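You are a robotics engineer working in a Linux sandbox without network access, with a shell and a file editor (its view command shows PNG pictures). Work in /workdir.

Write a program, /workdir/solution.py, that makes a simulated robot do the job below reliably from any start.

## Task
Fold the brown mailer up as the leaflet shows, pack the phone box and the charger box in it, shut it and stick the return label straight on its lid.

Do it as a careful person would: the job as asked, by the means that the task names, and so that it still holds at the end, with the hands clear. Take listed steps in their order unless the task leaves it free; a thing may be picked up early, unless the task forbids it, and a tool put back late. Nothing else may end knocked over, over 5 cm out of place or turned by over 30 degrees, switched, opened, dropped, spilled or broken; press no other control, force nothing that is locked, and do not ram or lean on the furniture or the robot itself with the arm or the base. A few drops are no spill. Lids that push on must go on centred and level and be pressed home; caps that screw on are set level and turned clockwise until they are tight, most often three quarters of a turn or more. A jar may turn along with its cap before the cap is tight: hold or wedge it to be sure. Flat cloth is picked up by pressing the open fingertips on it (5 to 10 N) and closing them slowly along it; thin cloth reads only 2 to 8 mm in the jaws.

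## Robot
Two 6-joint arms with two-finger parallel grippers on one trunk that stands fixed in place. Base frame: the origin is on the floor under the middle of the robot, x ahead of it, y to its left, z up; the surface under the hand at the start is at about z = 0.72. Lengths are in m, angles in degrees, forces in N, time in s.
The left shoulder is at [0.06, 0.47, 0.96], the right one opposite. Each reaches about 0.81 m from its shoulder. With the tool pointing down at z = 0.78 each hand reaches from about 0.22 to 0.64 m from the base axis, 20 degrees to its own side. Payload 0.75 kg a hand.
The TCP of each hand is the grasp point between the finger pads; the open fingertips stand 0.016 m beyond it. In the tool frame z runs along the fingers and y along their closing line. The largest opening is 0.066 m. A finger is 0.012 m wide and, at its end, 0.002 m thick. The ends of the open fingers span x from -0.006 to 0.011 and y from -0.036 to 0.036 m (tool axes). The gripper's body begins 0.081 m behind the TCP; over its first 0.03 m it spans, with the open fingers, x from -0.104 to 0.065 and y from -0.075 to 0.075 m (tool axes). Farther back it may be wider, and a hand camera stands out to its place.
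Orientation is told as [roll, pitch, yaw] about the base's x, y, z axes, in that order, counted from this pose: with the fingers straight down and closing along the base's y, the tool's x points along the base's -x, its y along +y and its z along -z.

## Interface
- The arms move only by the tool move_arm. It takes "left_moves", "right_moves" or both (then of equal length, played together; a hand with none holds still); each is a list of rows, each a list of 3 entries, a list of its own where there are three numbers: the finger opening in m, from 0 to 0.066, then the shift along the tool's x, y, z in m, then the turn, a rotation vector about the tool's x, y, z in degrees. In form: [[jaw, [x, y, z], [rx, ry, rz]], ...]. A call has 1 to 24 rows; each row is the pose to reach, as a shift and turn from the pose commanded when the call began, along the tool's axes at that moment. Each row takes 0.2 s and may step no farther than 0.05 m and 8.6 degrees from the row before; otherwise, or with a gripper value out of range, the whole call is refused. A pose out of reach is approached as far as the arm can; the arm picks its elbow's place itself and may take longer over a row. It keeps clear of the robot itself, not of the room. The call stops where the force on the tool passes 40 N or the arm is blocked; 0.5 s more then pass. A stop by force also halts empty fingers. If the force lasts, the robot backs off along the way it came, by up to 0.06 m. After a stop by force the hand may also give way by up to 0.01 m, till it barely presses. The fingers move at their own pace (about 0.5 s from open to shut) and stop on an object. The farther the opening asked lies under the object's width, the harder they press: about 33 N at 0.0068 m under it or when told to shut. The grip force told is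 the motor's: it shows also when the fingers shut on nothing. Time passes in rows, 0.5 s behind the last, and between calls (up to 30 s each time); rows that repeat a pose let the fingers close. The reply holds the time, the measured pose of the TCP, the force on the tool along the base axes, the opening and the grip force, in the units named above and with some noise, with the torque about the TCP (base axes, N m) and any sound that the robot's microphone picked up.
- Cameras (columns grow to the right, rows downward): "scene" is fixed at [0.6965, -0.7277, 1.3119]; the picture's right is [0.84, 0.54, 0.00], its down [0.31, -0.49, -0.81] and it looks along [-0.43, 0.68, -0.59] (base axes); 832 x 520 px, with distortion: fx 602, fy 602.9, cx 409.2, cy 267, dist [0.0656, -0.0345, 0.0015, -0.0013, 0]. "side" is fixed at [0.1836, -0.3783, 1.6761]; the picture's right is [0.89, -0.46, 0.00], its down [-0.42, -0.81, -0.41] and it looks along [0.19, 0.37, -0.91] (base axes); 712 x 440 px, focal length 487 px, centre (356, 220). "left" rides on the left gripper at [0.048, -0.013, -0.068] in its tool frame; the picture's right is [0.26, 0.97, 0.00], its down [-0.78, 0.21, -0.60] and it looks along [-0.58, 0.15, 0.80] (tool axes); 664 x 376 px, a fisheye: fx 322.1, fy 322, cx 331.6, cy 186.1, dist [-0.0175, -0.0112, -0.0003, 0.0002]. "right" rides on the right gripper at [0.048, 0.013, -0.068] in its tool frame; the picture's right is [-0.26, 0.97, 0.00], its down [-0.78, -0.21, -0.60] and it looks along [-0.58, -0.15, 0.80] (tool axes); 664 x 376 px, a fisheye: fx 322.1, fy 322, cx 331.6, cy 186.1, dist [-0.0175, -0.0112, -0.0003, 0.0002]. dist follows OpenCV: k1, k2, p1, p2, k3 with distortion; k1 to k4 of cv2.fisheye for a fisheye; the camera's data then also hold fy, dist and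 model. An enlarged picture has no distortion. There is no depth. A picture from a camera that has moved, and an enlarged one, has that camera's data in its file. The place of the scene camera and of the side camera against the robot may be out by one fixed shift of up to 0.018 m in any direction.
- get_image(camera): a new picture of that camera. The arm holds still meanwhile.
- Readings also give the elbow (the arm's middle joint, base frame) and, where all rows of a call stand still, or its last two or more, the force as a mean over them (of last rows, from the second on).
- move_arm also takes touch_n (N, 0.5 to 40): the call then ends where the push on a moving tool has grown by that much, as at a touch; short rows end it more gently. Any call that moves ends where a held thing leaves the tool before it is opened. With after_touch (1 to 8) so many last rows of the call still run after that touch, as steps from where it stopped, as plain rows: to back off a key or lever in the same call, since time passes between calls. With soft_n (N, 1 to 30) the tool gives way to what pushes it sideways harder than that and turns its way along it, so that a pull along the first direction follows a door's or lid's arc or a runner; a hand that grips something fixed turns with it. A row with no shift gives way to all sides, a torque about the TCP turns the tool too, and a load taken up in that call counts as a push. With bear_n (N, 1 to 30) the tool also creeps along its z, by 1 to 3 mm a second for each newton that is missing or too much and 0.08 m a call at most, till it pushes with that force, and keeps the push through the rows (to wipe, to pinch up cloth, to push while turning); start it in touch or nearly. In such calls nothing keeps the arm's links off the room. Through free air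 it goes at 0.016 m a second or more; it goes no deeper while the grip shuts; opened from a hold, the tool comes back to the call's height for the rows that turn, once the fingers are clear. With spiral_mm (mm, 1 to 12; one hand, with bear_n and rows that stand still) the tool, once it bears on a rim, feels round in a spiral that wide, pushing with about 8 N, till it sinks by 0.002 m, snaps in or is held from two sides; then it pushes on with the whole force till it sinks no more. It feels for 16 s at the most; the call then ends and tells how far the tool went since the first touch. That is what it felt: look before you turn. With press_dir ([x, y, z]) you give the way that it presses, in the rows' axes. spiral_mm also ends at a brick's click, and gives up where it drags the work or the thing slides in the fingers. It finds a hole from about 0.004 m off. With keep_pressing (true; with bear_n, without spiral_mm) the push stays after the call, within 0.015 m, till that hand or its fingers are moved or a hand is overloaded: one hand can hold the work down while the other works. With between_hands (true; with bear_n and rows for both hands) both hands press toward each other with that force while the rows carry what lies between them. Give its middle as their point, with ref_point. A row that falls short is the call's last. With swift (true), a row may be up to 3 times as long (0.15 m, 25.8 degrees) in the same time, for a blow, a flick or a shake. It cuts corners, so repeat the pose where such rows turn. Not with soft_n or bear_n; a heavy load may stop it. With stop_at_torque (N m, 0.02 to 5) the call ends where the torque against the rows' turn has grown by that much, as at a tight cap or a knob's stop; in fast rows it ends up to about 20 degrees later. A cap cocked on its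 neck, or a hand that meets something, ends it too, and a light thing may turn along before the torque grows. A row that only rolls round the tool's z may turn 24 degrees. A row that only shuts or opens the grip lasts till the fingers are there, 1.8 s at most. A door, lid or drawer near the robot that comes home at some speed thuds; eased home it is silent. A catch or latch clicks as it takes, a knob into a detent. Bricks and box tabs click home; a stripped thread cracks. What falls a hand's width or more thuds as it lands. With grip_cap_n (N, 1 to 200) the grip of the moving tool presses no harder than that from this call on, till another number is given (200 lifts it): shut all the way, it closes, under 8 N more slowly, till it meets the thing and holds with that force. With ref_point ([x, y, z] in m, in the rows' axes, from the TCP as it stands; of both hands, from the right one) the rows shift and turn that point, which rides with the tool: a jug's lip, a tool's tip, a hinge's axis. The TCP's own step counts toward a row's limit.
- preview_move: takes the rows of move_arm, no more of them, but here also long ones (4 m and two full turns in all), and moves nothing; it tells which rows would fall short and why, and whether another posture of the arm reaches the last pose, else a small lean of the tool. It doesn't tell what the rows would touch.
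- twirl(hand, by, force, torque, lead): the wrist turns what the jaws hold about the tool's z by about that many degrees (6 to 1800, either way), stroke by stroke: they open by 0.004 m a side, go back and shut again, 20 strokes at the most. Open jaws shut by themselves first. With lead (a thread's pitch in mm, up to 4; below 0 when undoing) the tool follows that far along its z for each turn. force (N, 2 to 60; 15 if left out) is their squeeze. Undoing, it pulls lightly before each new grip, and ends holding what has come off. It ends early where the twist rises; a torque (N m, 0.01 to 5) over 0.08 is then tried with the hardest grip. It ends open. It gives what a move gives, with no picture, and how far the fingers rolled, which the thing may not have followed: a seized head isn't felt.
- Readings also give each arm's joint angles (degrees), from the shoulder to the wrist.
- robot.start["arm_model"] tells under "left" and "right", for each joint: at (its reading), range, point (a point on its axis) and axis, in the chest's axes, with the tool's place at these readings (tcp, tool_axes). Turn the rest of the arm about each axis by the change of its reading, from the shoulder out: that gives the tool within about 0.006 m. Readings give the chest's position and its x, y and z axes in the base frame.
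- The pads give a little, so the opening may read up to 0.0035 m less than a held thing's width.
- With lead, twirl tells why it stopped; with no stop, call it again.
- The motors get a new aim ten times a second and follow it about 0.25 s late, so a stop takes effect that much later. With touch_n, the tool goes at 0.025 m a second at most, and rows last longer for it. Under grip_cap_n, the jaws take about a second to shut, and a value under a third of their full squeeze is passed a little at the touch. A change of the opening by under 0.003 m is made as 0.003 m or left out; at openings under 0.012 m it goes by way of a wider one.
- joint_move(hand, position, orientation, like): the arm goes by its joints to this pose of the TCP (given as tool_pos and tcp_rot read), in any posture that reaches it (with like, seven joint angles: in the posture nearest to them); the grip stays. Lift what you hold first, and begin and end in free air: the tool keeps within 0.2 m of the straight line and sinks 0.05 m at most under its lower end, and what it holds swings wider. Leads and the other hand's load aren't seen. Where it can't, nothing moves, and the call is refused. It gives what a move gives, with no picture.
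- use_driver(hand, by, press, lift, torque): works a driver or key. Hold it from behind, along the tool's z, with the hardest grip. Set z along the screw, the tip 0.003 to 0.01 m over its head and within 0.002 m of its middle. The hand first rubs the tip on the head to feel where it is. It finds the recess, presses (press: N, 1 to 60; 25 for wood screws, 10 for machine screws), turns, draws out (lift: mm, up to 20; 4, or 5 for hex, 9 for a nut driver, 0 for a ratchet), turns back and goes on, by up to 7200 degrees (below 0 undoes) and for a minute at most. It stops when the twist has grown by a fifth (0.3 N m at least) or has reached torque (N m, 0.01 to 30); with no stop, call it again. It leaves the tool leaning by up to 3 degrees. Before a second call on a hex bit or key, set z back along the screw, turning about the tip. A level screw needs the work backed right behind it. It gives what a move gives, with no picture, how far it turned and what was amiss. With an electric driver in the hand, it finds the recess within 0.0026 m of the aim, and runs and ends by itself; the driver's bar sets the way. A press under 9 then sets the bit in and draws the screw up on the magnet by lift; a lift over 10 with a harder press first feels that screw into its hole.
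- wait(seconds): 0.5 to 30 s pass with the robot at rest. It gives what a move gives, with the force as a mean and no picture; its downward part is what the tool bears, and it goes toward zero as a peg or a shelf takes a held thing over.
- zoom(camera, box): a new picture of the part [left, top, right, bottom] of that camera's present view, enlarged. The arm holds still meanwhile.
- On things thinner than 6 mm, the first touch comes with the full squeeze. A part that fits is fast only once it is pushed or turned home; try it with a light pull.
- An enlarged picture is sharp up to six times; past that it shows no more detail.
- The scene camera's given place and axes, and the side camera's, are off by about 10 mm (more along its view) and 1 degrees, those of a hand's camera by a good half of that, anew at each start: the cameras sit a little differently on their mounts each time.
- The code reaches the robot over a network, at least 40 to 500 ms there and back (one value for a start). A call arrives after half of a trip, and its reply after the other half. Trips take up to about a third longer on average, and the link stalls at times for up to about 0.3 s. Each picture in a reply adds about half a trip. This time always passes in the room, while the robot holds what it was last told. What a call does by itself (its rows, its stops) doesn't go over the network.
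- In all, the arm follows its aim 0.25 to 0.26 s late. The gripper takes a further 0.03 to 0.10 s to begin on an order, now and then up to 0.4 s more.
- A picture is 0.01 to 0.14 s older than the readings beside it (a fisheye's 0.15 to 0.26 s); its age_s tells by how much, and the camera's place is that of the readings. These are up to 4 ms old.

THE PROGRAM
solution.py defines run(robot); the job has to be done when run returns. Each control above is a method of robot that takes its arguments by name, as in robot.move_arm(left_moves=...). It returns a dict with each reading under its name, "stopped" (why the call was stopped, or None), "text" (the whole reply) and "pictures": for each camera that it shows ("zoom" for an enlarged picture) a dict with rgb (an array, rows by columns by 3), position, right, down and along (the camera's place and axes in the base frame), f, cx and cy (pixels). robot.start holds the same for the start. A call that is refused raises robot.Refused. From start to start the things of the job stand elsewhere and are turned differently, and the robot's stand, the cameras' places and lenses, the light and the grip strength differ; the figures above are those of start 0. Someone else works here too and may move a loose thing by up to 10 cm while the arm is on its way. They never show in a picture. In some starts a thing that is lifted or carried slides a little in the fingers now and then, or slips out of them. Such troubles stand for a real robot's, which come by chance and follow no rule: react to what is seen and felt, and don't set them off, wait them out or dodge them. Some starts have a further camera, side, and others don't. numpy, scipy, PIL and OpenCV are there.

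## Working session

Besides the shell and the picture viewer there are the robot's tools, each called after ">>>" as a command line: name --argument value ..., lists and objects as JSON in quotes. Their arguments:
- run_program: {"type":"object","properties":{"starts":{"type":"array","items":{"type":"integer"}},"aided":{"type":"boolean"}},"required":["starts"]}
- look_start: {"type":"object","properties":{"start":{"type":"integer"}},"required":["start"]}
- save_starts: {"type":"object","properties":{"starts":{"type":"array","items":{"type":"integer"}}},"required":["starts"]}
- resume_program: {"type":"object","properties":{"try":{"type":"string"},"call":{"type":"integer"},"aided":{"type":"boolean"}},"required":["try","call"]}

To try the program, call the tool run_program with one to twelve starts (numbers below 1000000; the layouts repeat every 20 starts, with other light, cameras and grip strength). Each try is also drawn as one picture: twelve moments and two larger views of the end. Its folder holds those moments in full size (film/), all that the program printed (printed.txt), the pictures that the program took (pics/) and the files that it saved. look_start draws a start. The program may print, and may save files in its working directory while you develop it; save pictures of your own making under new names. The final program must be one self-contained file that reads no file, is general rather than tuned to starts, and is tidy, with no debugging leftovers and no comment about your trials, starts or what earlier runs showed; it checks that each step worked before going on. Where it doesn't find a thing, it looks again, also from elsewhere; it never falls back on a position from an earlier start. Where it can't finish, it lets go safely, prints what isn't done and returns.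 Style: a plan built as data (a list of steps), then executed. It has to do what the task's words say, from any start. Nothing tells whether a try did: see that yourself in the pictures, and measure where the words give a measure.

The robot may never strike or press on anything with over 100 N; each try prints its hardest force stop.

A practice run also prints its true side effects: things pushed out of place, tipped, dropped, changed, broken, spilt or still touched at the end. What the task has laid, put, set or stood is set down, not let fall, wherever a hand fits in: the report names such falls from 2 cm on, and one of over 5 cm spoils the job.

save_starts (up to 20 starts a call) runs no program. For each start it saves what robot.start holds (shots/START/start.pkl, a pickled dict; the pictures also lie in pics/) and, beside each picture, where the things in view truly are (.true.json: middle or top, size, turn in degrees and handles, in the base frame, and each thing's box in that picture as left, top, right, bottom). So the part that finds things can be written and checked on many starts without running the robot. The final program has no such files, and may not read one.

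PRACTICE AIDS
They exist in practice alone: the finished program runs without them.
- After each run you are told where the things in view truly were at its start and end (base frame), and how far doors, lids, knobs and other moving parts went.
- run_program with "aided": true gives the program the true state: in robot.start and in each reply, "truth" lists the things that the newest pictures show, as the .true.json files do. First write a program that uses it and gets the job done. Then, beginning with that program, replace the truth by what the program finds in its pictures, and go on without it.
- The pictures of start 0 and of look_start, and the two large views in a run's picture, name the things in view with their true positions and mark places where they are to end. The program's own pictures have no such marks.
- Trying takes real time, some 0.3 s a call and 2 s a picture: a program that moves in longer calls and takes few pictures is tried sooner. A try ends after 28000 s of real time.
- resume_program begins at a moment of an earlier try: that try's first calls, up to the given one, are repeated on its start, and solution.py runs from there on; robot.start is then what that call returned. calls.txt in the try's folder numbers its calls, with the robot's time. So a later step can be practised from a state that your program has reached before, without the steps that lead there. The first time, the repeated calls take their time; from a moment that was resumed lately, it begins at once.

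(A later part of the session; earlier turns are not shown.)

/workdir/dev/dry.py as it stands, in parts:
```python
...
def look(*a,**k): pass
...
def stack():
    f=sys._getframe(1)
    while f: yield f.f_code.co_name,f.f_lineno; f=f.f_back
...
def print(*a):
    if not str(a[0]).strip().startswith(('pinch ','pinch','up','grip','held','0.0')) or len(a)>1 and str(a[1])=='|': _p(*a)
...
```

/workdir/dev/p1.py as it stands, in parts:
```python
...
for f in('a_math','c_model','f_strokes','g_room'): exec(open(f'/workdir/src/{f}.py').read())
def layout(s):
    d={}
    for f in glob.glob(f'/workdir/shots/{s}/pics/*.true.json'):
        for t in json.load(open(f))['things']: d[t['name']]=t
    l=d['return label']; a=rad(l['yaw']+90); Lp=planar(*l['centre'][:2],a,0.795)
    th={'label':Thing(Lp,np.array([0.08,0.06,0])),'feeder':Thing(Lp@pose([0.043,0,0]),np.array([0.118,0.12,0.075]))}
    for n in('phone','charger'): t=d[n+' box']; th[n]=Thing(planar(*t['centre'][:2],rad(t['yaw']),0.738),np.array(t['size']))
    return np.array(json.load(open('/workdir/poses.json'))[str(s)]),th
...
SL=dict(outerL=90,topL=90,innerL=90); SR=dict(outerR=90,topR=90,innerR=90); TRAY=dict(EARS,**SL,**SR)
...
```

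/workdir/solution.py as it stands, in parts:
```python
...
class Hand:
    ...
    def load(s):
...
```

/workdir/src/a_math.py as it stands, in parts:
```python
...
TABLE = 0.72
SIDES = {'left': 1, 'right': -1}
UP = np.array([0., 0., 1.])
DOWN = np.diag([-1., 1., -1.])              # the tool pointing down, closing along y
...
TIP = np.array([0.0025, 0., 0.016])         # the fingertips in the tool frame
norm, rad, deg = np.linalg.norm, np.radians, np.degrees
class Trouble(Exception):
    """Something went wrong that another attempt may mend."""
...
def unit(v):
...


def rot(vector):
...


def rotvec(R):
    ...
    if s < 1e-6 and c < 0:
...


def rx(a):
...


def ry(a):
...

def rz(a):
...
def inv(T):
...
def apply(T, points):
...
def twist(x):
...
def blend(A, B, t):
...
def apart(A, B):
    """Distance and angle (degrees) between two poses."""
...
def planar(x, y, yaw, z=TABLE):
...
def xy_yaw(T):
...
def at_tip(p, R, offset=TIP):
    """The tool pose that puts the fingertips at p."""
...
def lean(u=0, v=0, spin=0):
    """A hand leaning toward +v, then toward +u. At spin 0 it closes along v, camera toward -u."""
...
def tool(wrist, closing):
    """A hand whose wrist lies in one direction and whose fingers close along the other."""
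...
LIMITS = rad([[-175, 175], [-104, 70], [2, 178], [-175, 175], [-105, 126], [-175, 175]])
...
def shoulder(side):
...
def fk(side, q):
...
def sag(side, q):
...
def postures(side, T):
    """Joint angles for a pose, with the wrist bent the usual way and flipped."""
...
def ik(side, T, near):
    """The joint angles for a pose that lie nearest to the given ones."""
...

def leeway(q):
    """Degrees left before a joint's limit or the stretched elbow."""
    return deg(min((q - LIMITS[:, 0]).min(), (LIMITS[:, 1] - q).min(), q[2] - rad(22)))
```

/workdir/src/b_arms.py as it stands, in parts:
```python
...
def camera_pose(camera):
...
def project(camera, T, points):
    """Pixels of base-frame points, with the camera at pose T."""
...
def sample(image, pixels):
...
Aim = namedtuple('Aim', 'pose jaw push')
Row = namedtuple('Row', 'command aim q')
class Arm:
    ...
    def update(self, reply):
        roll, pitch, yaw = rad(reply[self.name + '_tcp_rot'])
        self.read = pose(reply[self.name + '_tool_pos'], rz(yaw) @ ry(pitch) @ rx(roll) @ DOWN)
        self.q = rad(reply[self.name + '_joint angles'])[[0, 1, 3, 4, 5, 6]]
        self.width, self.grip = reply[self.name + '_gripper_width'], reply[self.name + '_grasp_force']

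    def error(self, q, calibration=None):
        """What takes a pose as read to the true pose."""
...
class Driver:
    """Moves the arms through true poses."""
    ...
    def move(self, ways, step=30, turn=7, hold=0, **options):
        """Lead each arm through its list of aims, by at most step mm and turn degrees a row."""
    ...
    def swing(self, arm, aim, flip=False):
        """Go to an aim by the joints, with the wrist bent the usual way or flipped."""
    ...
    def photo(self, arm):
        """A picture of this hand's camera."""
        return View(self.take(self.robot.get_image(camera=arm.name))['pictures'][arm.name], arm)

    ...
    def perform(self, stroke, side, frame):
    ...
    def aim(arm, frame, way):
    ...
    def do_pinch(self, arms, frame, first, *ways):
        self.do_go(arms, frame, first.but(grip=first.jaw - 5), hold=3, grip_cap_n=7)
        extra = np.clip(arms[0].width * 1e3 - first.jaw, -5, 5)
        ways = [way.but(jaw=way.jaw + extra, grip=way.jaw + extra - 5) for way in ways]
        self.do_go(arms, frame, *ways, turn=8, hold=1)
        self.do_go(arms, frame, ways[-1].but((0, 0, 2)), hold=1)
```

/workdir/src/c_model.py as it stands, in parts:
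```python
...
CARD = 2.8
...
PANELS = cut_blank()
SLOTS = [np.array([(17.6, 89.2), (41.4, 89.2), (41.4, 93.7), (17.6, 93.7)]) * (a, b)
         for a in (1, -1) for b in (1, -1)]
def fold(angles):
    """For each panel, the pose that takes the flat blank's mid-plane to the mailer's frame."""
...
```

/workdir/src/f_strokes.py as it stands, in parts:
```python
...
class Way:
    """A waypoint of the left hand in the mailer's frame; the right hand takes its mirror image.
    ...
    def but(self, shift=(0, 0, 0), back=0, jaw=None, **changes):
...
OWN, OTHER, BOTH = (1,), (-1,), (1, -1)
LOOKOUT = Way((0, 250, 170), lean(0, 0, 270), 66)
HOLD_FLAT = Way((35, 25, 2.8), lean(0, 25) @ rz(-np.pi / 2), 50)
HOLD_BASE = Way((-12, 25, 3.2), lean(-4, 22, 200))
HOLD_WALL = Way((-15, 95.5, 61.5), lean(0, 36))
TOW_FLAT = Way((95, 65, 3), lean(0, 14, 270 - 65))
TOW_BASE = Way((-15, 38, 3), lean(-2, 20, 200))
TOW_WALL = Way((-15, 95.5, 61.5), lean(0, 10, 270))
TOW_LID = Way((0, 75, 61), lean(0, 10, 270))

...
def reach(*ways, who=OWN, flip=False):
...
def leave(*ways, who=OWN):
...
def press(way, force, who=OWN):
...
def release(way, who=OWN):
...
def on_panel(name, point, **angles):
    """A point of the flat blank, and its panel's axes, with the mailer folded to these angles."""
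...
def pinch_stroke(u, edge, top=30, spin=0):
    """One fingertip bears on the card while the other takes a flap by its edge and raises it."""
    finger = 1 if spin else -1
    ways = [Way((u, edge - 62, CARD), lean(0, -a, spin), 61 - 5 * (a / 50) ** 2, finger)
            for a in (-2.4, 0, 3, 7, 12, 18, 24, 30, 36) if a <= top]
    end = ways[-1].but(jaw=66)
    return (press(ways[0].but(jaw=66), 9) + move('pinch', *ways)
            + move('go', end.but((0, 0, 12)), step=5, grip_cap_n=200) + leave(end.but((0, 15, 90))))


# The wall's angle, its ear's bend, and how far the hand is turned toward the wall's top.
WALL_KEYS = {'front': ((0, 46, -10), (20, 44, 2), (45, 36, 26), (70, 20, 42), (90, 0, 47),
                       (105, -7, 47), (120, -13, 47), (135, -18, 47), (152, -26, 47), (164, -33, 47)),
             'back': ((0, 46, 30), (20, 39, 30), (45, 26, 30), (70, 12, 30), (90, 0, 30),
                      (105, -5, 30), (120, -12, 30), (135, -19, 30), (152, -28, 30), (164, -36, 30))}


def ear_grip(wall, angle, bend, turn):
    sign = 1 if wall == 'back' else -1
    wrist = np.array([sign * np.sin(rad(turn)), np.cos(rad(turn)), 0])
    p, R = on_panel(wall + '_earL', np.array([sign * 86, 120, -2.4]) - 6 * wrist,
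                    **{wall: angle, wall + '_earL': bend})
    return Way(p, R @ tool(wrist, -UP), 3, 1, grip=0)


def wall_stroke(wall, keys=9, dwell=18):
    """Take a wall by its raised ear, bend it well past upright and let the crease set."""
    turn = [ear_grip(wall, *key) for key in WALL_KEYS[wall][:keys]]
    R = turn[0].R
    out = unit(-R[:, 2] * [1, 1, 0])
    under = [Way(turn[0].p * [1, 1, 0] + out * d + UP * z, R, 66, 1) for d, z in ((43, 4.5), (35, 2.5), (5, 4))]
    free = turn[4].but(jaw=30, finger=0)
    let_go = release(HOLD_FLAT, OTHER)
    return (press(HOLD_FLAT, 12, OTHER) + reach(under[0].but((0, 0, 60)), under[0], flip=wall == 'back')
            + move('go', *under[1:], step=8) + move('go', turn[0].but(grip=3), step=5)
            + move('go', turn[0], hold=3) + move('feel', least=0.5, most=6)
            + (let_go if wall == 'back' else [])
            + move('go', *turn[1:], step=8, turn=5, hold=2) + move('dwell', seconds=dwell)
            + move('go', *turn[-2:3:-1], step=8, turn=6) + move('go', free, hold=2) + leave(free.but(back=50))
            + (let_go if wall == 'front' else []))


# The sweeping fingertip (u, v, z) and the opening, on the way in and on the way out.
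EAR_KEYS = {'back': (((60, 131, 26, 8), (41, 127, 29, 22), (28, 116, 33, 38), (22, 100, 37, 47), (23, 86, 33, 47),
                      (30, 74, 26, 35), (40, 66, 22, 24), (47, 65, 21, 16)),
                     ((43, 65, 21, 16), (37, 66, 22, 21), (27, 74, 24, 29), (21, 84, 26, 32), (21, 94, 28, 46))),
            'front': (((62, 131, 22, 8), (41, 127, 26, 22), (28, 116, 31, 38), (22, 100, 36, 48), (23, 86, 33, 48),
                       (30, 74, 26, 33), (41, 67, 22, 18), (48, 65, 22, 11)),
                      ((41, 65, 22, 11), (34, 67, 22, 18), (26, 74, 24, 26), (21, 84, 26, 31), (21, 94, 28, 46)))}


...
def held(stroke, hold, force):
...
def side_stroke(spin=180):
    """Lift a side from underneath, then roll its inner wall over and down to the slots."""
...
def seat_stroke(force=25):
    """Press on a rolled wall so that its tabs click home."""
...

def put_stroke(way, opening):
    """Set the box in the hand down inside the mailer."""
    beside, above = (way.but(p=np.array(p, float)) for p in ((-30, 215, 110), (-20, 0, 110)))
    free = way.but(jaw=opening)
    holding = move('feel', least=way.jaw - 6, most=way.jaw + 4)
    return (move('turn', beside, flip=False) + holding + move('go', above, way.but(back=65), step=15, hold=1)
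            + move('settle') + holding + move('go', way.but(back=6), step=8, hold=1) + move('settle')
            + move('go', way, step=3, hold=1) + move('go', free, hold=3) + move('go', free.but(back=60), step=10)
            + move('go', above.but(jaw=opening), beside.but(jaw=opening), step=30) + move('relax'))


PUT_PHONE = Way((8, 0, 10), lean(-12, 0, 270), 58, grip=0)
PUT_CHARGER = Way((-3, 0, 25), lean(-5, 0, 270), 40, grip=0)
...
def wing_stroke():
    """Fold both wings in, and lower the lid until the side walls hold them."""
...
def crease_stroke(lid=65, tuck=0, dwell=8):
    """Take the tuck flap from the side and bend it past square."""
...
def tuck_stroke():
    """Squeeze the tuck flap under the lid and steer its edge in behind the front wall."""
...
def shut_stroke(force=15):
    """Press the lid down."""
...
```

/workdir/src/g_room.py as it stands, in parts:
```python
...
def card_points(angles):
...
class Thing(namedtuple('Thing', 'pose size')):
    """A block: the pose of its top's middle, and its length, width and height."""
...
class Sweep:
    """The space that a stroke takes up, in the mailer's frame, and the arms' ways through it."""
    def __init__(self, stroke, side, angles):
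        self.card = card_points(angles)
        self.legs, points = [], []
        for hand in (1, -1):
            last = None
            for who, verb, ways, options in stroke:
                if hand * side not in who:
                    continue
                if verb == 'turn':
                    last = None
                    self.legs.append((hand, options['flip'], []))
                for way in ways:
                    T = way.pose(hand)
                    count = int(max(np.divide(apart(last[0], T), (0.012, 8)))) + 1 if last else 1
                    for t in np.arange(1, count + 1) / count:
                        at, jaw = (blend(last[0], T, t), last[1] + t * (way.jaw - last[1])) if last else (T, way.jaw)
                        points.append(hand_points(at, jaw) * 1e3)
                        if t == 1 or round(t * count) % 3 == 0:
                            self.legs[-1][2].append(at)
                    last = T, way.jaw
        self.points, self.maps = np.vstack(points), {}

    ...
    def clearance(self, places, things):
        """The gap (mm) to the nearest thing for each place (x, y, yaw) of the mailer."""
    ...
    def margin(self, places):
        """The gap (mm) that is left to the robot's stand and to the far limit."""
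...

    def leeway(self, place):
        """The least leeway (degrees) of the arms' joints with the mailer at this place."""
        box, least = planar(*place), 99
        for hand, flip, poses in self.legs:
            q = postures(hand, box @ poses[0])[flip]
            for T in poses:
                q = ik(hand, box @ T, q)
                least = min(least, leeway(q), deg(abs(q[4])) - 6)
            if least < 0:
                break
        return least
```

```bash
cd /workdir/src; python3 - <<'E'
s=open('b_arms.py').read()
s=s.replace("first.but(grip=first.jaw - 5), hold=3","first.but(grip=first.jaw - 5, push=first.push), hold=3").replace("grip=way.jaw + extra - 5) for","grip=way.jaw + extra - 5, push=way.push) for")
open('b_arms.py','w').write(s)
s=open('f_strokes.py').read()
s=s.replace("61 - 5 * (a / 50) ** 2, finger)","61 - 5 * (a / 50) ** 2, finger, push=(0, 0, -9))")
s=s.replace("TOW_FLAT = Way((95, 65, 3), lean(0, 14, 270 - 65))\nTOW_BASE = Way((-15, 38, 3), lean(-2, 20, 200))\nTOW_WALL = Way((-15, 95.5, 61.5), lean(0, 10, 270))\nTOW_LID = Way((0, 75, 61), lean(0, 10, 270))",
"TOWS_FLAT = [Way((u, 65, 3), lean(0, 16)) for u in (90, 25, 150)]\nTOWS_BASE = [Way((-15, 38, 3), lean(-2, 22, spin)) for spin in (200, 215)]\nTOWS_WALL = [Way((-15, 95.5, 61.5), lean(0, 20, 270))]\nTOWS_LID = [Way((-15, 70, 61), lean(0, 16))]")
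a=s.index("# The wall's angle, its ear"); b=s.index("# The sweeping fingertip")
s=s[:a]+'''# The wall's angle, its ear's bend, and how far the hand is turned toward the wall's top.
WALL_KEYS = {'front': ((45, 36, 26), (70, 20, 42), (90, 0, 47), (105, -7, 47), (120, -13, 47),
                       (135, -18, 47), (152, -26, 47), (164, -33, 47)),
             'back': ((45, 26, 24), (70, 12, 30), (90, 0, 30), (105, -5, 30), (120, -12, 30),
                      (135, -19, 30), (152, -28, 30), (164, -36, 30))}


def ear_grip(wall, angle, bend, turn):
    sign = 1 if wall == 'back' else -1
    wrist = np.array([sign * np.sin(rad(turn)), np.cos(rad(turn)), 0])
    p, R = on_panel(wall + '_earL', np.array([sign * 86, 120, -2.4]) - 6 * wrist,
                    **{wall: angle, wall + '_earL': bend})
    return Way(p, R @ tool(wrist, -UP), 3, 1, grip=0)


def take_flat_wall(wall, turn):
    """Slide a finger under a wall's raised ear, grip the ear and start the wall upward."""
    grip = ear_grip(wall, 0, 46, turn)
    out = unit(-grip.R[:, 2] * [1, 1, 0])
    under = [Way(grip.p * [1, 1, 0] + out * d + UP * z, grip.R, 66, 1) for d, z in ((43, 4.5), (35, 2.5), (5, 4))]
    rising = ear_grip(wall, 20, 44 if wall == 'front' else 39, turn + (WALL_KEYS[wall][0][2] - turn) / 3)
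    return (reach(under[0].but((0, 0, 60)), under[0], flip=wall == 'back') + move('go', *under[1:], step=8)
            + move('go', grip.but(grip=3), step=5) + move('go', grip, hold=3) + move('feel', least=0.5, most=6),
            move('go', rising, *[ear_grip(wall, *key) for key in WALL_KEYS[wall][:2]], step=8, turn=5))


def take_standing_wall(wall, angle, bend):
    """Grip the ear of a wall that is part of the way up."""
    grip = ear_grip(wall, angle, bend, WALL_KEYS[wall][1][2])
    open_ = grip.but(jaw=36, finger=0)
    return (reach(open_.but(back=50), open_, flip=wall == 'back') + move('go', grip, hold=4)
            + move('feel', least=0.5, most=6), [])


def wall_stroke(wall, take, rise, further=False):
    """Take a wall by its ear, bend it well past upright and let the crease set."""
    over = [ear_grip(wall, *key) for key in WALL_KEYS[wall][2:None if further else -1]]
    free = over[0].but(jaw=30, finger=0)
    let_go = release(HOLD_FLAT, OTHER)
    return (press(HOLD_FLAT, 12, OTHER) + take + (let_go if wall == 'back' else []) + rise
            + move('go', *over, step=8, turn=5, hold=2) + move('dwell', seconds=18)
            + move('go', *over[-2::-1], step=8, turn=6) + move('go', free, hold=2) + leave(free.but(back=50))
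            + (let_go if wall == 'front' else []))


'''+s[b:]
s=s.replace('''def put_stroke(way, opening):''','''def pick_stroke(R):
    """Grip a box that lies on the table, in a frame under its middle."""
    way = Way((0, 0, 4 + 33 * abs(R[2, 1])), R, 66)
    return (move('go', way.but((0, 0, 30)), step=20, hold=1) + move('settle') + move('go', way, step=8, hold=1)
            + move('settle') + move('go', way.but(grip=0), hold=4))


def put_stroke(way, opening):''')
s+='''def label_grip(p, turn, slope, jaw):
    """The label's end between fingers that lie one above the other, turned from its axis."""
    return Way(p, ry(rad(slope)) @ tool((-np.cos(rad(turn)), np.sin(rad(turn)), 0), -UP), jaw)


def peel_stroke(turn, slope):
    """Take the label by the end that overhangs the feeder, in a frame under the label's middle."""
    way = label_grip((-32, 0, 74), turn, slope, 28)
    before = way.but((-26, 0, 4))
    return (move('turn', before.but((0, 0, 80)), flip=True) + move('go', before, step=15, hold=1) + move('settle')
            + move('go', way, step=8, hold=1) + move('settle') + move('go', way.but(jaw=0), hold=5)
            + move('go', way.but((0, 0, 25), jaw=0), step=5) + move('go', way.but((-10, 0, 95), jaw=0), step=15))


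def stick_stroke(turn, v=22):
    """Lay the label on the lid, far end first; the other hand pins it while the fingers slide out."""
    ways = [label_grip((u, v, 61 + z), turn, slope, 0) for u, z, slope in (
        (-16, 75, 38), (-16, 50, 38), (-20, 40, 37), (-25, 28, 35), (-29, 16, 33), (-31, 9, 32))]
    pin, free = Way((22, -v, 61), lean(12, 25, 270)), ways[-1].but(jaw=10)
    return (move('turn', ways[0].but((0, 0, 25)), flip=True) + move('go', *ways[:2], step=12, hold=1) + move('settle')
            + move('go', *ways[2:], step=4, hold=1) + press(pin, 9, OTHER) + move('go', free, hold=4)
            + move('go', free.but((-22, 0, 0)), step=3, hold=1) + move('go', free.but((-25, 0, 70)), step=15)
            + release(pin, OTHER))


def smooth_stroke(v=-22):
    """Dab the label down along its length with both fingertips."""
    dabs = [Way((u, v, 61), lean(0, 0), 36) for u in (30, 10, -10, -30)]
    stroke = reach(dabs[0].but((0, 0, 60)), dabs[0].but((0, 0, 8)))
    for dab in dabs:
        stroke += move('go', dab.but((0, 0, 8)), dab, dab.but(push=(0, 0, -9)), step=6, hold=2)
        stroke += move('go', dab, dab.but((0, 0, 10)), step=8)
    return stroke + leave(dabs[-1].but((0, 0, 70)))


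'''
open('f_strokes.py','w').write(s)
s=open('g_room.py').read()
s=s.replace("    def leeway(self, place):\n","    def leeway(self, place, arms):\n").replace("""            q = postures(hand, box @ poses[0])[flip]
            for T in poses:
                q = ik(hand, box @ T, q)
                least = min(least, leeway(q), deg(abs(q[4])) - 6)
""","""            q = postures(hand, box @ poses[0])[flip]
            to_read = inv(arms[hand].error(q)) @ box
            for T in poses:
                q = ik(hand, to_read @ T, q)
                least = min(least, leeway(q))
""").replace("self.card = card_points(angles)\n","self.card = card_points(angles) if angles is not None else np.zeros((0, 3))\n")
s+='''PLACES = np.array([(x, y, rad(yaw)) for x in np.arange(0.27, 0.451, 0.005)
                   for y in np.arange(-0.16, 0.161, 0.01) for yaw in range(-32, 33, 4)])


def span(places, place):
    """How far places lie from another, in mm, a degree counting as two."""
    return norm((places - place) * (1e3, 1e3, 2 * deg(1)), axis=-1)


def shortfall(value, wanted):
    """A cost that begins where a margin is less than wanted, and rises steeply once none is left."""
    return np.maximum(wanted - value, 0) + 10 * np.maximum(-value, 0)


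class Planner:
    """Chooses where on the table the mailer lies for a stroke, and how it is towed there."""

    def __init__(self, arms, things):
        self.arms, self.things = arms, things

    def crowding(self, sweep, places):
        return 2 * shortfall(sweep.clearance(places, self.things), 22) + 3 * shortfall(sweep.margin(places), 6)

    def strain(self, sweep, place):
        return 4 * shortfall(sweep.leeway(place, self.arms), 7)

    def cost(self, sweep, place, ideal):
        return self.crowding(sweep, place[None])[0] + self.strain(sweep, place) + 0.15 * span(place, ideal)

    def tow(self, tows, start, end):
        """The cost and the index of the best way to tow the mailer from start to end."""
        path = np.linspace(start, end, 8)
        costs = []
        for sweep in tows:
            gaps = sweep.clearance(path, self.things)
            costs.append(3 * max(0, min(gaps[0], 12) - gaps.min()) + 3 * shortfall(sweep.margin(path).min(), 2)
                         + 4 * shortfall(min(sweep.leeway(place, self.arms) for place in (start, end)), 3))
            if costs[-1] == 0:
                break
        return min(costs), int(np.argmin(costs))

    def best(self, sweeps, tows, now, ideal, fee):
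        """The cheapest (cost, index of the sweep, place, index of the tow); a tow costs a fee."""
        best = min((self.cost(sweep, now, ideal) + 6 * k, k, now, None) for k, sweep in enumerate(sweeps))
        travel = 0.15 * span(PLACES, ideal) + 0.04 * span(PLACES, now) + fee
        for k, sweep in enumerate(sweeps):
            costs = self.crowding(sweep, PLACES) + travel + 6 * k
            tried = []
            for i in np.argsort(costs):
                if costs[i] >= best[0] or len(tried) > 400:
                    break
                if any(span(PLACES[i], place) < min(excess / 4, 30) for place, excess in tried):
                    continue
                cost = costs[i] + self.strain(sweep, PLACES[i])
                if cost < best[0]:
                    extra, tow = self.tow(tows, now, PLACES[i])
                    cost += extra
                    if cost < best[0]:
                        best = cost, k, PLACES[i], tow
                tried.append((PLACES[i], cost - best[0]))
        return best


'''
open('g_room.py','w').write(s)
s=open('a_math.py').read()
a=s.index("def leeway(q)")
s=s[:a]+'''def leeway(q):
    """Degrees left before a joint's limit, the stretched elbow or the straight wrist."""
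    gaps = deg(np.minimum(q - LIMITS[:, 0], LIMITS[:, 1] - q)) + [0, 0, 0, 7, 0, 5]
    return min(gaps.min(), deg(q[2]) - 22, deg(abs(q[4])) - 5)


'''
open('a_math.py','w').write(s)
E
cat > d_vision.py <<'E'
# ---------------------------------------------------------------- seeing

class View:
    """A picture, and the joint angles of the arm that took it."""

    def __init__(self, camera, arm=None):
        self.camera, self.arm, self.q = camera, arm, arm and arm.q
        self.as_read = camera_pose(camera)

    def pose(self, calibration=None):
        if self.arm is None:
            return self.as_read
        c = self.arm.calibration if calibration is None else calibration
        return self.arm.error(self.q, c) @ self.as_read @ twist(c[:6])


GRID=0.004; GX=np.arange(0.0,0.8,GRID); GY=np.arange(-0.6,0.6,GRID)
def overhead(view,z=TABLE,gx=GX,gy=GY):
    c=view.camera; P=np.stack(np.broadcast_arrays(gx[:,None],gy[None,:],z),-1); u=project(c,view.pose(),P); H,W=c['rgb'].shape[:2]
    ok=(u[...,0]>2)&(u[...,0]<W-3)&(u[...,1]>2)&(u[...,1]<H-3)
    return sample(c['rgb'],u).astype(np.float32),ok
def find_blank(views):
    E=0
    for view in views:
        im,ok=overhead(view); v=im.mean(2); ch=(im[...,0]-im[...,2])/(im[...,0]+im[...,2]+20)
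        lit=ok&(v>0.55*np.percentile(v[ok],75)); E=E+np.where(ok&(ch>0.13)&(v>40),1.,np.where(lit&(ch<0.1),-1.,0))
    E=np.float32(np.clip(E,-1,1)); E=cv2.copyMakeBorder(E,80,80,80,80,cv2.BORDER_CONSTANT,value=0); best=(-1e9,)
    for a in range(-60,61,3):
        m=np.zeros((161,161),np.uint8)
        for p in PANELS.values(): cv2.fillPoly(m,[np.int32((np.array(p[3])/1e3@rz(rad(a))[:2,:2].T/GRID+80)[:,::-1].round())],1)
        t=np.float32(2.*m-cv2.dilate(m,np.ones((13,13),np.uint8))); sc=cv2.matchTemplate(E,t,cv2.TM_CCORR)/np.abs(t).sum()
        i,j=np.unravel_index(np.argmax(sc),sc.shape)
        if sc[i,j]>best[0]: best=(sc[i,j],GX[i],GY[j],a)
    return planar(best[1],best[2],rad(best[3]))
def flat_edges(step=0.004):
    polys=[np.float32(p[3])/1e3 for p in PANELS.values()]; out=[]; SL=[p/1e3 for p in SLOTS]
    ins=lambda q:any(cv2.pointPolygonTest(p,(float(q[0]),float(q[1])),False)>=0 for p in polys) and not any(cv2.pointPolygonTest(np.float32(p),(float(q[0]),float(q[1])),False)>0 for p in SL)
    for p in polys+SL:
        for a,b in zip(p,np.roll(p,-1,0)):
            L=np.linalg.norm(b-a); k=int(round(L/step)); t=(b-a)/L
            for i in range(k):
                q=a+(b-a)*(i+.5)/k
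                for n in(np.array([t[1],-t[0]]),np.array([-t[1],t[0]])):
                    if ins(q-n*0.001) and not ins(q+n*0.001) and not ins(q+n*0.0035): out.append(np.r_[q,CARD/1e3,n,0])
    return np.array(out)
FLAT=flat_edges()
def fit_flat(c,B,T0,sig=(0.02,0.1),radii=(40,25,15,8,5,3,3)):
    im=c['rgb'].astype(np.float32); br=cv2.GaussianBlur(im[...,0]-im[...,2],(0,0),0.8); gr=cv2.GaussianBlur(im.mean(2),(0,0),1.); H,W=br.shape
    P=apply(B,FLAT[:,:3]); N=FLAT[:,3:]@B[:3,:3].T; x=np.zeros(6)
    for rr in radii:
        T=T0@twist(x); u=project(c,T,P); t=project(c,T,P+np.cross(N,[0,0,1])*1e-3)-u; n=np.c_[t[:,1],-t[:,0]]; n/=np.linalg.norm(n,axis=1)[:,None]
        n*=np.sign(((project(c,T,P+N*1e-3)-u)*n).sum(1))[:,None]
        s=np.arange(-rr-1,rr+1.01,0.5); pr=sample(br,u[:,None]+s[None,:,None]*n[:,None]); g=pr[:,:-2]-pr[:,2:]
        k=np.clip(np.argmax(g*(1-0.3*np.abs(s[1:-1])/rr),1),1,g.shape[1]-2); i=np.arange(len(k))
        d=s[1:-1][k]+0.25*np.clip((g[i,k+1]-g[i,k-1])/np.maximum(2*g[i,k]-g[i,k+1]-g[i,k-1],1e-3),-1,1); e=u+d[:,None]*n
        gi=sample(gr,e[:,None]-3*n[:,None])[:,0]; go=sample(gr,e[:,None]+np.array([2,3,4,6.])[None,:,None]*n[:,None]).max(1)
        ok=(g[i,k]>5)&(go>0.55*gi)&(e[:,0]>4)&(e[:,0]<W-5)&(e[:,1]>4)&(e[:,1]<H-5)&(sample(br,e[:,None]-3*n[:,None])[:,0]>20)
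        if ok.sum()<10: return None,0,0
        f=lambda x:np.r_[((project(c,T0@twist(x),P[ok])-e[ok])*n[ok]).sum(1),x[:3]/sig[0],x[3:]/sig[1]]
        x=least_squares(f,x,loss='cauchy',f_scale=max(0.5,rr/5),max_nfev=10,x_scale=[.01]*3+[.05]*3).x
    r=f(x)[:-6]; return T0@twist(x),int((abs(r)<1).sum()),float(np.median(abs(r)))
E
cat > e_calib.py <<'E'
# ---------------------------------------------------------------- calibration on the flat blank

EXPECTED_ERROR = np.r_[[0.006] * 3, [0.012] * 6, 0.02, 0.02, 0.04, [0.002] * 3, [0.0015] * 3, [0.002] * 3]
# Fingertips, the azimuth that the hand points toward, its tilt and its roll.
SURVEY = (((0.34, 0.25, 0.89), -90, 0, 0), ((0.29, 0.05, 0.90), 0, 0, 0), ((0.33, 0.10, 0.85), -20, -12, -40),
          ((0.40, 0.13, 0.85), -70, 15, -70), ((0.33, 0.17, 0.85), -90, 0, 0), ((0.33, 0.08, 0.82), -90, 25, 25),
          ((0.32, 0.06, 0.83), -50, 30, 150), ((0.30, 0.06, 0.82), -30, 25, 20))


def survey_poses(side, y):
    for (x, out, z), azimuth, tilt, roll in SURVEY:
        R = rz(rad(azimuth * side)) @ ry(-rad(tilt)) @ DOWN @ rz(rad(roll * side))
        yield at_tip([x, out * side + y * (0.5 if y * side < 0 else 1), z], R)


def calibrate(arms, sightings, box):
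    """Fit both arms' errors and the blank's pose to (view, camera pose on the blank) pairs.

    Returns the blank's pose and the miss (m) that is left for each view.
    """
    def unpack(x):
        return pose(box[:3, 3] + x[:3], rz(x[3]) @ box[:3, :3]), {1: x[4:25], -1: x[25:]}

    def misses(x):
        at, calibration = unpack(x)
        errors = [inv(at @ seen) @ view.pose(calibration[view.arm.side]) for view, seen in sightings]
        return np.array([np.r_[apply(E, UP / 10) - UP / 10, 0.15 * rotvec(E[:3, :3])] for E in errors])

    scale = np.r_[[0.003] * 4, EXPECTED_ERROR, EXPECTED_ERROR]
    x = least_squares(lambda x: np.r_[misses(x).ravel() / 0.0004, x[2] / 0.003, x[4:] / scale[4:]],
                      np.r_[np.zeros(4), arms[1].calibration, arms[-1].calibration],
                      loss='soft_l1', f_scale=2.5, x_scale=scale, max_nfev=15).x
    at, calibration = unpack(x)
    for side, arm in arms.items():
        arm.calibration = calibration[side]
    return at, np.abs(misses(x)).max(1)


E
cat > h_job.py <<'E'
# ---------------------------------------------------------------- the job

TAG = {1: 'L', -1: 'R'}
WIDTHS = {'phone': 58, 'charger': 40}


class Job:
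    """What is known of the table, and the steps of the work."""

    def __init__(self, robot):
        self.robot, self.drive = robot, Driver(robot)
        self.arms = self.drive.arms
        self.box, self.angles = None, dict.fromkeys(PANELS, 0.)
        self.things, self.packed = {}, []

    # Looking.

    def lookout(self, side):
        x, y, yaw = xy_yaw(self.box)
        frame = planar(max(x, 0.31), np.clip(y, -0.08, 0.08), np.clip(yaw, -0.2, 0.2))
        self.drive.perform(move('turn', LOOKOUT, flip=False), side, frame)

    def survey(self):
        """Find the flat blank and calibrate the arms and their cameras on it."""
        self.box = find_blank([View(camera) for camera in self.robot.start['pictures'].values()])
        sightings = []
        self.lookout(-1)
        for side, arm in self.arms.items():
            for T in survey_poses(side, self.box[1, 3]):
                self.drive.move({arm: [Aim(T, 0.066, np.zeros(3))]}, step=45, turn=8, hold=2)
                view = self.drive.photo(arm)
                seen, count, miss = fit_flat(view.camera, self.box, view.pose())
                if count > 80 and miss < 0.5:
                    sightings.append((view, inv(self.box) @ seen))
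            self.lookout(side)
        self.box, misses = calibrate(self.arms, sightings, self.box)
        print('survey', len(misses), (misses * 1e3).round(1))
        for arm in self.arms.values():
            arm.row = arm.row._replace(aim=arm.row.aim._replace(pose=arm.error(arm.row.q) @ fk(arm.side, arm.row.q)))
        self.look()
        for name in ('phone', 'charger', 'label'):
            self.find(name)

    # Making room and working.

    def tow_holds(self):
        if self.angles['lid'] > 45:
            return TOWS_LID
        if self.packed or min(self.angles['topL'], self.angles['topR']) > 80:
            return TOWS_WALL
        return TOWS_FLAT if self.angles['back'] < 20 else TOWS_BASE

    def tow(self, way, place):
        """Slide the mailer to a place with a fingertip of each hand."""
        def tips():
            return np.array([apply(arm.pose(), TIP)[:2] for arm in self.arms.values()])

        self.drive.perform(press(way, 7, BOTH), 1, self.box)
        start = aimed = self.box
        before, goal = tips(), planar(*place, self.box[2, 3])
        for gain in (1, 0.9, 0.9, 0.9):
            aimed = planar(*xy_yaw(blend(np.eye(4), goal @ inv(self.box), gain) @ aimed), start[2, 3])
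            self.drive.perform(move('go', way.but(push=(0, 0, -7)), who=BOTH, step=8, turn=3, hold=1), 1, aimed)
            after = tips()
            turn = rz(np.angle(complex(*(after[0] - after[1])) / complex(*(before[0] - before[1]))))
            self.box = pose(np.r_[after.mean(0), 0] - turn @ np.r_[before.mean(0), 0], turn) @ start
            if span(xy_yaw(self.box), place) < 4:
                break
        self.drive.perform(move('relax', who=BOTH) + release(way, BOTH), 1, self.box)
        self.look()

    def make_room(self, options, ideal):
        """Lay the mailer where one of the (stroke, side) options has room, and return its index."""
        sweeps = [Sweep(stroke, side, self.angles) for stroke, side in options]
        holds = self.tow_holds()
        tows = [Sweep(press(way, 7, BOTH), 1, self.angles) for way in holds]
        for fee in (15, 35, 80, np.inf):
            planner = Planner(self.arms, list(self.things.values()))
            cost, k, place, tow = planner.best(sweeps, tows, xy_yaw(self.box), np.r_[ideal, 0], fee)
            self.note_plan(planner, sweeps[k], cost, k, place, tow)
            if tow is None:
                return k
            self.tow(holds[tow], place)

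    def work(self, stroke, side):
        self.drive.perform(stroke, side, self.box)
        self.look()

    def work_at(self, ideal, *options):
        self.work(*options[self.make_room(options, ideal)])

    def folded(self, **least):
        return all(self.angles[name] >= angle for name, angle in least.items())

    # The steps.

    def raise_wall(self, wall):
        if self.angles[wall] > 35:
            options = [(wall_stroke(wall, *take_standing_wall(wall, self.angles[wall], self.angles[f'{wall}_ear{TAG[side]}']),
                                    further=True), side) for side in (1, -1)]
            return self.work_at((0.32, 0.04), *options)
        pinch = pinch_stroke(82 if wall == 'back' else -80, 146.5)
        options = [(wall_stroke(wall, *take_flat_wall(wall, turn)), side)
                   for side in (1, -1) for turn in ((10, -8) if wall == 'back' else (-10,))]
        stroke, side = options[self.make_room([(pinch + stroke, side) for stroke, side in options], (0.32, 0.04))]
        ear = f'{wall}_ear{TAG[side]}'
        if self.angles[ear] < 7:
            self.work(pinch, side)
        if self.angles[ear] < 7:
            raise Trouble('the ear has not come up')
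        self.work(stroke, side)

    def loosen_side(self, side):
        self.work_at((0.35, 0.04 * side), (pinch_stroke(-20, 220.2, 36, 180), side))

    def fold_ears(self, side):
        walls = [wall for wall in ('back', 'front') if self.angles[f'{wall}_ear{TAG[side]}'] < 78]
        self.work_at((0.355, 0.03 * side), (held(sum(map(ear_stroke, walls), []), HOLD_BASE, 22), side))

    def roll_side(self, side):
        self.make_room([(held(side_stroke(), HOLD_BASE, 20) + seat_stroke(), side)], (0.355, 0.03 * side))
        self.work(held(side_stroke(), HOLD_BASE, 20), side)
        if self.angles['top' + TAG[side]] < 75:
            raise Trouble('the inner wall has not stayed down')
        self.work(seat_stroke(), side)

    def pack(self, name, way, opening):
        self.make_room([(put_stroke(way, opening) + wing_stroke(), 1)], (0.36, 0.03))
        thing = self.find(name)
        x, y, yaw = xy_yaw(thing.pose)
        out = unit([x - 0.06, y - 0.47, 0])
        azimuth = np.arctan2(out[1], out[0])
        frame = planar(x, y, azimuth + (yaw - azimuth + np.pi / 2) % np.pi - np.pi / 2)
        axis = frame[:3, :3].T @ np.cross(out, UP)
        for tilt in range(0, 26, 2):
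            R = ry(rad(tilt) * axis[1]) @ rx(np.clip(rad(tilt) * axis[0], -0.14, 0.14)) @ DOWN
            above = Way((-15, 0, 110), R, 66)
            if Sweep(move('turn', above, flip=False) + pick_stroke(R), 1, None).leeway(xy_yaw(frame), self.arms) > 4:
                break
        holding = move('feel', least=way.jaw - 5, most=way.jaw + 3)
        self.drive.perform(move('turn', above, flip=False) + pick_stroke(R) + holding
                           + move('go', above.but(grip=0), step=15, hold=1) + holding, 1, frame)
        del self.things[name]
        self.drive.perform(put_stroke(way.but(R=way.R @ ry(rad(tilt) * axis[1])), opening), 1, self.box)
        self.packed.append(name)
        self.look()

    def fold_wings(self):
        self.work_at((0.36, 0.02), (wing_stroke(), 1))

    def crease_tuck(self):
        stroke = crease_stroke(self.angles['lid'], self.angles['tuck'])
        self.make_room([(held(stroke + tuck_stroke(), HOLD_WALL, 22), 1)], (0.36, 0.03))
        self.work(held(crease_stroke(self.angles['lid'], self.angles['tuck']), HOLD_WALL, 22), 1)

    def tuck_in(self):
        self.work(held(tuck_stroke(), HOLD_WALL, 22), 1)

    def shut_lid(self):
        self.work(shut_stroke(), 1)

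    def stick_label(self):
        place = xy_yaw(self.find('label').pose)
        planner = Planner(self.arms, [self.things['feeder']])

        def cost(turn, slope):
            sweep = Sweep(peel_stroke(turn, slope), -1, None)
            return 3 * shortfall(sweep.margin(place[None])[0], 8) + planner.strain(sweep, place) + 0.2 * turn + 0.4 * slope

        turn, slope = min(((t, s) for t in range(0, 76, 15) for s in range(24, 57, 8)), key=lambda key: cost(*key))
        print('label', turn, slope, round(cost(turn, slope)))
        self.make_room([(stick_stroke(turn), -1)], (0.39, 0.))
        self.drive.perform(peel_stroke(turn, slope), -1, planar(*place))
        del self.things['label']
        self.work(stick_stroke(turn), -1)
        self.packed.append('label')
        self.work(smooth_stroke(), 1)

    def back_off(self):
        """Let go, and draw both hands out of the work."""
        for arm in self.arms.values():
            T = arm.pose()
            if apply(T, TIP)[2] < TABLE + 0.13:
                jaw = min(0.066, arm.width + 0.012) if arm.grip > 3 else arm.width
                back = pose(-0.05 * T[:3, 2]) @ T
                above = pose(UP * max(0, TABLE + 0.14 - apply(back, TIP)[2])) @ back
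                self.drive.move({arm: [Aim(T, jaw, np.zeros(3))]}, hold=2, grip_cap_n=200)
                self.drive.move({arm: [Aim(X, jaw, np.zeros(3)) for X in (back, above)]}, step=15)


Step = namedtuple('Step', 'title act arguments done')
PLAN = [
    Step('find the mailer', Job.survey, (), lambda job: 'label' in job.things),
    Step('raise the front wall', Job.raise_wall, ('front',), lambda job: job.folded(front=84)),
    Step('raise the back wall', Job.raise_wall, ('back',), lambda job: job.folded(back=84)),
    Step('loosen the left side', Job.loosen_side, (1,), lambda job: job.folded(innerL=7)),
    Step('loosen the right side', Job.loosen_side, (-1,), lambda job: job.folded(innerR=7)),
    Step('fold the left ears in', Job.fold_ears, (1,), lambda job: job.folded(front_earL=78, back_earL=78)),
    Step('fold the right ears in', Job.fold_ears, (-1,), lambda job: job.folded(front_earR=78, back_earR=78)),
    Step('roll the left side over', Job.roll_side, (1,), lambda job: job.folded(outerL=84, topL=84)),
    Step('roll the right side over', Job.roll_side, (-1,), lambda job: job.folded(outerR=84, topR=84)),
    Step('pack the phone box', Job.pack, ('phone', PUT_PHONE, 63), lambda job: 'phone' in job.packed),
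    Step('pack the charger box', Job.pack, ('charger', PUT_CHARGER, 48), lambda job: 'charger' in job.packed),
    Step('fold the lid\'s wings in', Job.fold_wings, (), lambda job: job.folded(lid=45, wingL=78, wingR=78)),
    Step('crease the tuck flap', Job.crease_tuck, (), lambda job: job.folded(tuck=45)),
    Step('tuck the flap in', Job.tuck_in, (), lambda job: job.folded(lid=65, tuck=82)),
    Step('shut the lid', Job.shut_lid, (), lambda job: job.folded(lid=86, tuck=80)),
    Step('stick the label on', Job.stick_label, (), lambda job: 'label' in job.packed),
]
E
cat > z_aided.py <<'E'
# ---- development harness (truth aid, logging)
import pickle, glob, time, traceback
np.set_printoptions(precision=3,suppress=True,linewidth=170)
SHORT={'front wall':'front','back wall':'back','lid':'lid','tuck flap':'tuck'}
CENT={'front':(-85.6,0),'back':(85.9,0),'lid':(170.2,0),'tuck':(251.5,0)}
for w,s,g in(('left','L',1),('right','R',-1)):
    for a,k,c in(('front ear','front_ear',(-84.5,119.5)),('back ear','back_ear',(84.5,119.5)),('lid wing','wing',(171.5,109)),('outer wall','outer',(0,127.7)),('wall top','top',(0,160.7)),('inner wall','inner',(0,192.7))):
        SHORT[w+' '+a]=k+s; CENT[k+s]=(c[0],c[1]*g)
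class Spy:
    def __init__(s,robot): s.r=robot; s.Refused=robot.Refused; s.start=robot.start; s.truth={}; s.now={}; s.n=0; s.t=0; s.log=[]; s.seen(robot.start); s.told={}; s.dB=np.eye(4); s.tag=''
    def seen(s,r):
        s.t=r.get('time',s.t); now={SHORT.get(t['name'].replace('brown mailer ',''),t['name']):t for t in r.get('truth',[])}; s.now.update(now); s.truth.update(now)
        odd=[l for l in r['text'].split('\n') if l.startswith(('stopped','heard')) or 'short' in l and 'joints allow' not in l]
        if odd: print('   !',round(s.t),str(odd)[:170])
    def __getattr__(s,name):
        def call(**kw): r=getattr(s.r,name)(**kw); s.n+=1; s.seen(r); return r
        return call
    def angles(s): return {k:v['now'] for k,v in s.truth.items() if k in PANELS}
    def box(s):
        F=fold(s.angles()); T=s.now; m=s.truth['brown mailer']; ks=[k for k in T if k in CENT and abs(T[k]['centre'][2]-0.7215)<0.002]
        P=np.array([[0,0]]+[apply(F[k],np.r_[CENT[k],0])[:2]/1e3 for k in ks]); Q=np.array([m['centre'][:2]]+[T[k]['centre'][:2] for k in ks])
        return planar(*least_squares(lambda x:np.r_[(P@rz(x[2])[:2,:2].T+x[:2]-Q).ravel(),0.05*(x[2]-rad(m['yaw']+90))],[0,0,0]).x)
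_photo=Driver.photo
def photo(self,arm):
    v=_photo(self,arm); s=self.robot
    s.log.append(dict(c=v.camera,side=arm.side,q=v.q,cal=arm.calibration,T=v.pose(),width=arm.width,tag=s.tag,truth=dict(s.truth),now=list(s.now),t=s.t,other=self.arms[-arm.side].pose())); return v
Driver.photo=photo
def true_look(self):
    s=self.robot; s.now={}; first=not s.told
    for side in(1,-1): self.lookout(side)
    for side in(1,-1): self.drive.photo(self.arms[side])
    if first: s.dB=self.box@inv(s.box()); s.told={'base':0}; print('dB',(self.box[:3,3]-s.box()[:3,3])*1e3)
    before=dict(box=self.box,angles=dict(self.angles))
    D=inv(self.box)@s.dB@s.box(); self.box=s.dB@s.box(); self.angles.update(s.angles())
    for e in s.log[-2:]: e.update(look=True,before=before,box=self.box,angles=dict(self.angles),now=list(s.now))
    A={k:v for k,v in self.angles.items() if abs(v-s.told.get(k,0))>2.5}; s.told.update(A)
    print(f'  {s.t:.0f}s',' '.join(f'{k}={v:.0f}' for k,v in A.items()),'| moved',(D[:2,3]*1e3).round(),deg(xy_yaw(D)[2]).round())
def true_find(self,name):
    s=self.robot; key={'label':'return label'}.get(name,name+' box'); s.tag='find '+name
    side=-1 if name=='label' else 1; t=s.truth.get(key); p=np.array(t['centre']) if t else np.array([0.45,0.28*side,0.75])
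    out=unit((p-shoulder(side))*[1,1,0]); az=np.arctan2(out[1],out[0]); h=0.17 if side>0 else 0.13
    self.drive.swing(self.arms[side],Aim(at_tip(p-out*0.10+UP*h,rz(az)@DOWN),0.066,np.zeros(3))); self.drive.photo(self.arms[side]); t=s.truth[key]
    if name=='label':
        T=s.dB@planar(*t['centre'][:2],rad(t['yaw']+90),0.795); self.things['label']=Thing(T,np.array([0.08,0.06,0])); self.things['feeder']=Thing(T@pose([0.043,0,0]),np.array([0.118,0.12,0.075]))
        if abs(t['centre'][2]-0.795)>0.002: raise RuntimeError('label down')
    else: self.things[name]=Thing(s.dB@planar(*t['centre'][:2],rad(t['yaw']),0.738),np.array(t['size']))
    return self.things[name]
def note_plan(self,planner,sweep,cost,k,place,tow):
    print(f'  plan {cost:.0f} opt{k} {place[:2]} {deg(place[2]):.0f} tow={tow} gap {sweep.clearance(place[None],planner.things)[0]:.0f} margin {sweep.margin(place[None])[0]:.0f} lee {sweep.leeway(place,self.arms):.0f}')
Job.note_plan=note_plan
if not hasattr(Job,'look'): Job.look=true_look
if not hasattr(Job,'find'): Job.find=true_find
def checkpoint(job,i):
    s=job.robot; st=dict(i=i,cal={k:a.calibration for k,a in job.arms.items()},rows={k:tuple([a.row.command,tuple(a.row.aim),a.row.q,a.trailing,a.trim]) for k,a in job.arms.items()},things={k:tuple(t) for k,t in job.things.items()},dB=s.dB,truth=s.truth,told=s.told,
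        job={k:v for k,v in vars(job).items() if k not in('robot','drive','arms','things')},t=s.t)
    pickle.dump(st,open(f'ck{i:02d}.pkl','wb'))
def restore(job,path):
    st=pickle.load(open(path,'rb')); s=job.robot; vars(job).update(st['job']); s.dB=st['dB']; s.truth={**st['truth'],**s.truth}; s.told=st['told']; job.things={k:Thing(*t) for k,t in st['things'].items()}
    for k,a in job.arms.items(): a.calibration=st['cal'][k]; c,aim,q,a.trailing,a.trim=st['rows'][k]; a.row=Row(c,Aim(*aim),q)
    return st['i']
def run(robot):
    s=Spy(robot); job=Job(s); first=0; t0=time.time()
    try:
        if RESUME: first=restore(job,glob.glob(f'/workdir/runs/{RESUME[0]:03d}_*/ck{RESUME[1]:02d}.pkl')[0])
        for i,step in list(enumerate(PLAN))[first:LAST+1]:
            checkpoint(job,i); print(f'{i} {step.title} @{s.n}')
            for attempt in range(TRIES):
                if step.done(job): break
                try: s.tag=step.title; step.act(job,*step.arguments)
                except Trouble as e: print('  TROUBLE',e,[(f.name,f.lineno) for f in traceback.extract_tb(e.__traceback__)][1:3]); job.drive.photo(job.arms[1]); job.drive.photo(job.arms[-1]); job.back_off(); job.look()
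            if not step.done(job): print('FAILED',step.title); break
        else: checkpoint(job,LAST+1); print('DONE @',s.n,{k:(v['centre'],v['yaw'],v['tilt']) for k,v in s.truth.items() if k in('return label','phone box','charger box','brown mailer')})
    except Exception as e: print(repr(e),[(f.name,f.lineno) for f in traceback.extract_tb(e.__traceback__)])
    print('real',round(time.time()-t0)); pickle.dump(s.log,open('log.pkl','wb'))
E
cat > mk.sh <<'E'
#!/bin/bash
# usage: mk.sh "RESUME=None;LAST=99;TRIES=2" [extra files]
cd /workdir/src; cfg="$1"; shift; (cat a_math.py b_arms.py c_model.py d_vision.py e_calib.py f_strokes.py g_room.py h_job.py; echo "RESUME=None;LAST=99;TRIES=2;$cfg"; cat z_aided.py "$@") > ../solution.py; python3 -m py_compile ../solution.py
E
chmod +x mk.sh; ./mk.sh "LAST=99"; cd /workdir; cat > dev/fake.py <<'E'
"a perfect robot with a scripted mailer, to catch plain bugs and to see the plans"
import sys,os,json,glob,time
src=open('/workdir/solution.py').read(); exec(src); os.chdir('/tmp')
class Refused(Exception): pass
class Fake:
    Refused=Refused
    def __init__(s): s.q={n:postures(g,pose([0.38,0.17*g,0.96],DOWN))[0] for n,g in SIDES.items()}; s.T={n:fk(g,s.q[n]) for n,g in SIDES.items()}; s.w={n:0.066 for n in SIDES}; s.t=0; s.start=s.wait(0); s.held=0.003
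    def wait(s,seconds):
        s.t+=seconds; r=dict(time=s.t,text='',stopped=None)
        for n,g in SIDES.items():
            q=s.q[n]+sag(g,s.q[n]); T=fk(g,q); M=T[:3,:3]@DOWN
            r.update({n+'_tool_pos':T[:3,3],n+'_tcp_rot':deg([np.arctan2(M[2,1],M[2,2]),-np.arcsin(M[2,0]),np.arctan2(M[1,0],M[0,0])]),n+'_joint angles':np.insert(deg(q),2,0),n+'_gripper_width':s.w[n] or s.held,n+'_grasp_force':0})
        return r
    def move_arm(s,**kw):
        for n,g in SIDES.items():
            rows=kw.get(n+'_moves'); T0=s.T[n]
            for j,p,r in rows or[]:
                T=T0@pose(p,rot(rad(r))); d,a=apart(T,s.T[n]); assert d<0.05 and a<8.6 and len(rows)<=24
                s.T[n]=T; s.q[n]=ik(g,T,s.q[n]); s.w[n]=j; k=len(rows)
        return s.wait(0.2*k+0.8)
    def joint_move(s,hand,position,orientation,like):
        a=rad(orientation); s.T[hand]=pose(position,rz(a[2])@ry(a[1])@rx(a[0])@DOWN); s.q[hand]=ik(SIDES[hand],s.T[hand],rad(like)[[0,1,3,4,5,6]]); return s.wait(3)
exec(open('/workdir/dev/p1.py').read().split('def layout(s):')[1].split('UPW=')[0].join(['def layout(s):','']))
EFFECT=[{},dict(front=88),dict(back=88),dict(innerL=14),dict(innerR=14),dict(front_earL=90,back_earL=90),dict(front_earR=90,back_earR=90),dict(outerL=90,topL=90,innerL=90),dict(outerR=90,topR=90,innerR=90),{},{},dict(lid=66,wingL=88,wingR=88),dict(lid=48,tuck=59),dict(lid=74,tuck=99),dict(lid=91,tuck=88),{}]
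for L in eval(sys.argv[1]):
    f=Fake(); job=Job(f); p,job.things=layout(L); job.box=planar(*p); out=[]; t0=time.time()
    def note(self,planner,sweep,cost,k,place,tow):
        if tow is not None: out.append(f'T{tow}')
        else: out.append(f'[{cost:.0f}'+(f' o{k} {place[0]*1e3:.0f},{place[1]*1e3:.0f},{deg(place[2]):.0f} g{sweep.clearance(place[None],planner.things)[0]:.0f} m{sweep.margin(place[None])[0]:.0f} l{sweep.leeway(place,self.arms):.0f}]' if cost>25 else ']'))
    Job.note_plan=note; Job.look=lambda self:[self.lookout(g) for g in(1,-1)]; Job.find=lambda self,n:self.things[n]
    def work(self,stroke,side):
        self.drive.perform(stroke,side,self.box); self.look(); self.angles.update(EFFECT[i]); self.angles.update({k:14 for k in PANELS if '_ear' in k and i<3 and k.startswith(step.arguments[0])})
    Job.work=work
    for i,step in list(enumerate(PLAN))[1:]:
        f.held={9:0.057,10:0.039}.get(i,0.003); out.append(f'{i}:')
        try: step.act(job,*step.arguments)
        except Trouble as e: out.append(f'TROUBLE {e} {[(x.name,x.lineno) for x in traceback.extract_tb(e.__traceback__)][1:3]}'); job.angles.update(EFFECT[i])
    print('layout',L,f'sim {f.t:.0f} cpu {time.time()-t0:.0f}',' '.join(out).replace(': ',':'),flush=True)
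E
python3 dev/fake.py "[16,14]"
```

```text
label 0 24 10
layout 16 sim 1047 cpu 29 1:T1 [3] 2:[2] 3:[3] 4:[12] 5:T0 [0] 6:T0 [15] 7:[10] 8:[1] 9:[10] 10:[10] 11:[9] 12:[10] 13:14:15:T0 [0] TROUBLE a pose is out of the left arm's reach [('stick_label', 1265), ('work', 32)]
label 75 56 1062
layout 14 sim 1282 cpu 10 1:T0 [2] 2:T0 [15] 3:T0 T0 [10] 4:T0 [21] 5:T0 [24] 6:T0 [23] 7:[14] 8:T0 [20] 9:T0 [0] 10:[0] 11:[2] 12:[0] 13:14:15:T0 [8]<string>:987: RuntimeWarning: overflow encountered in multiply
```

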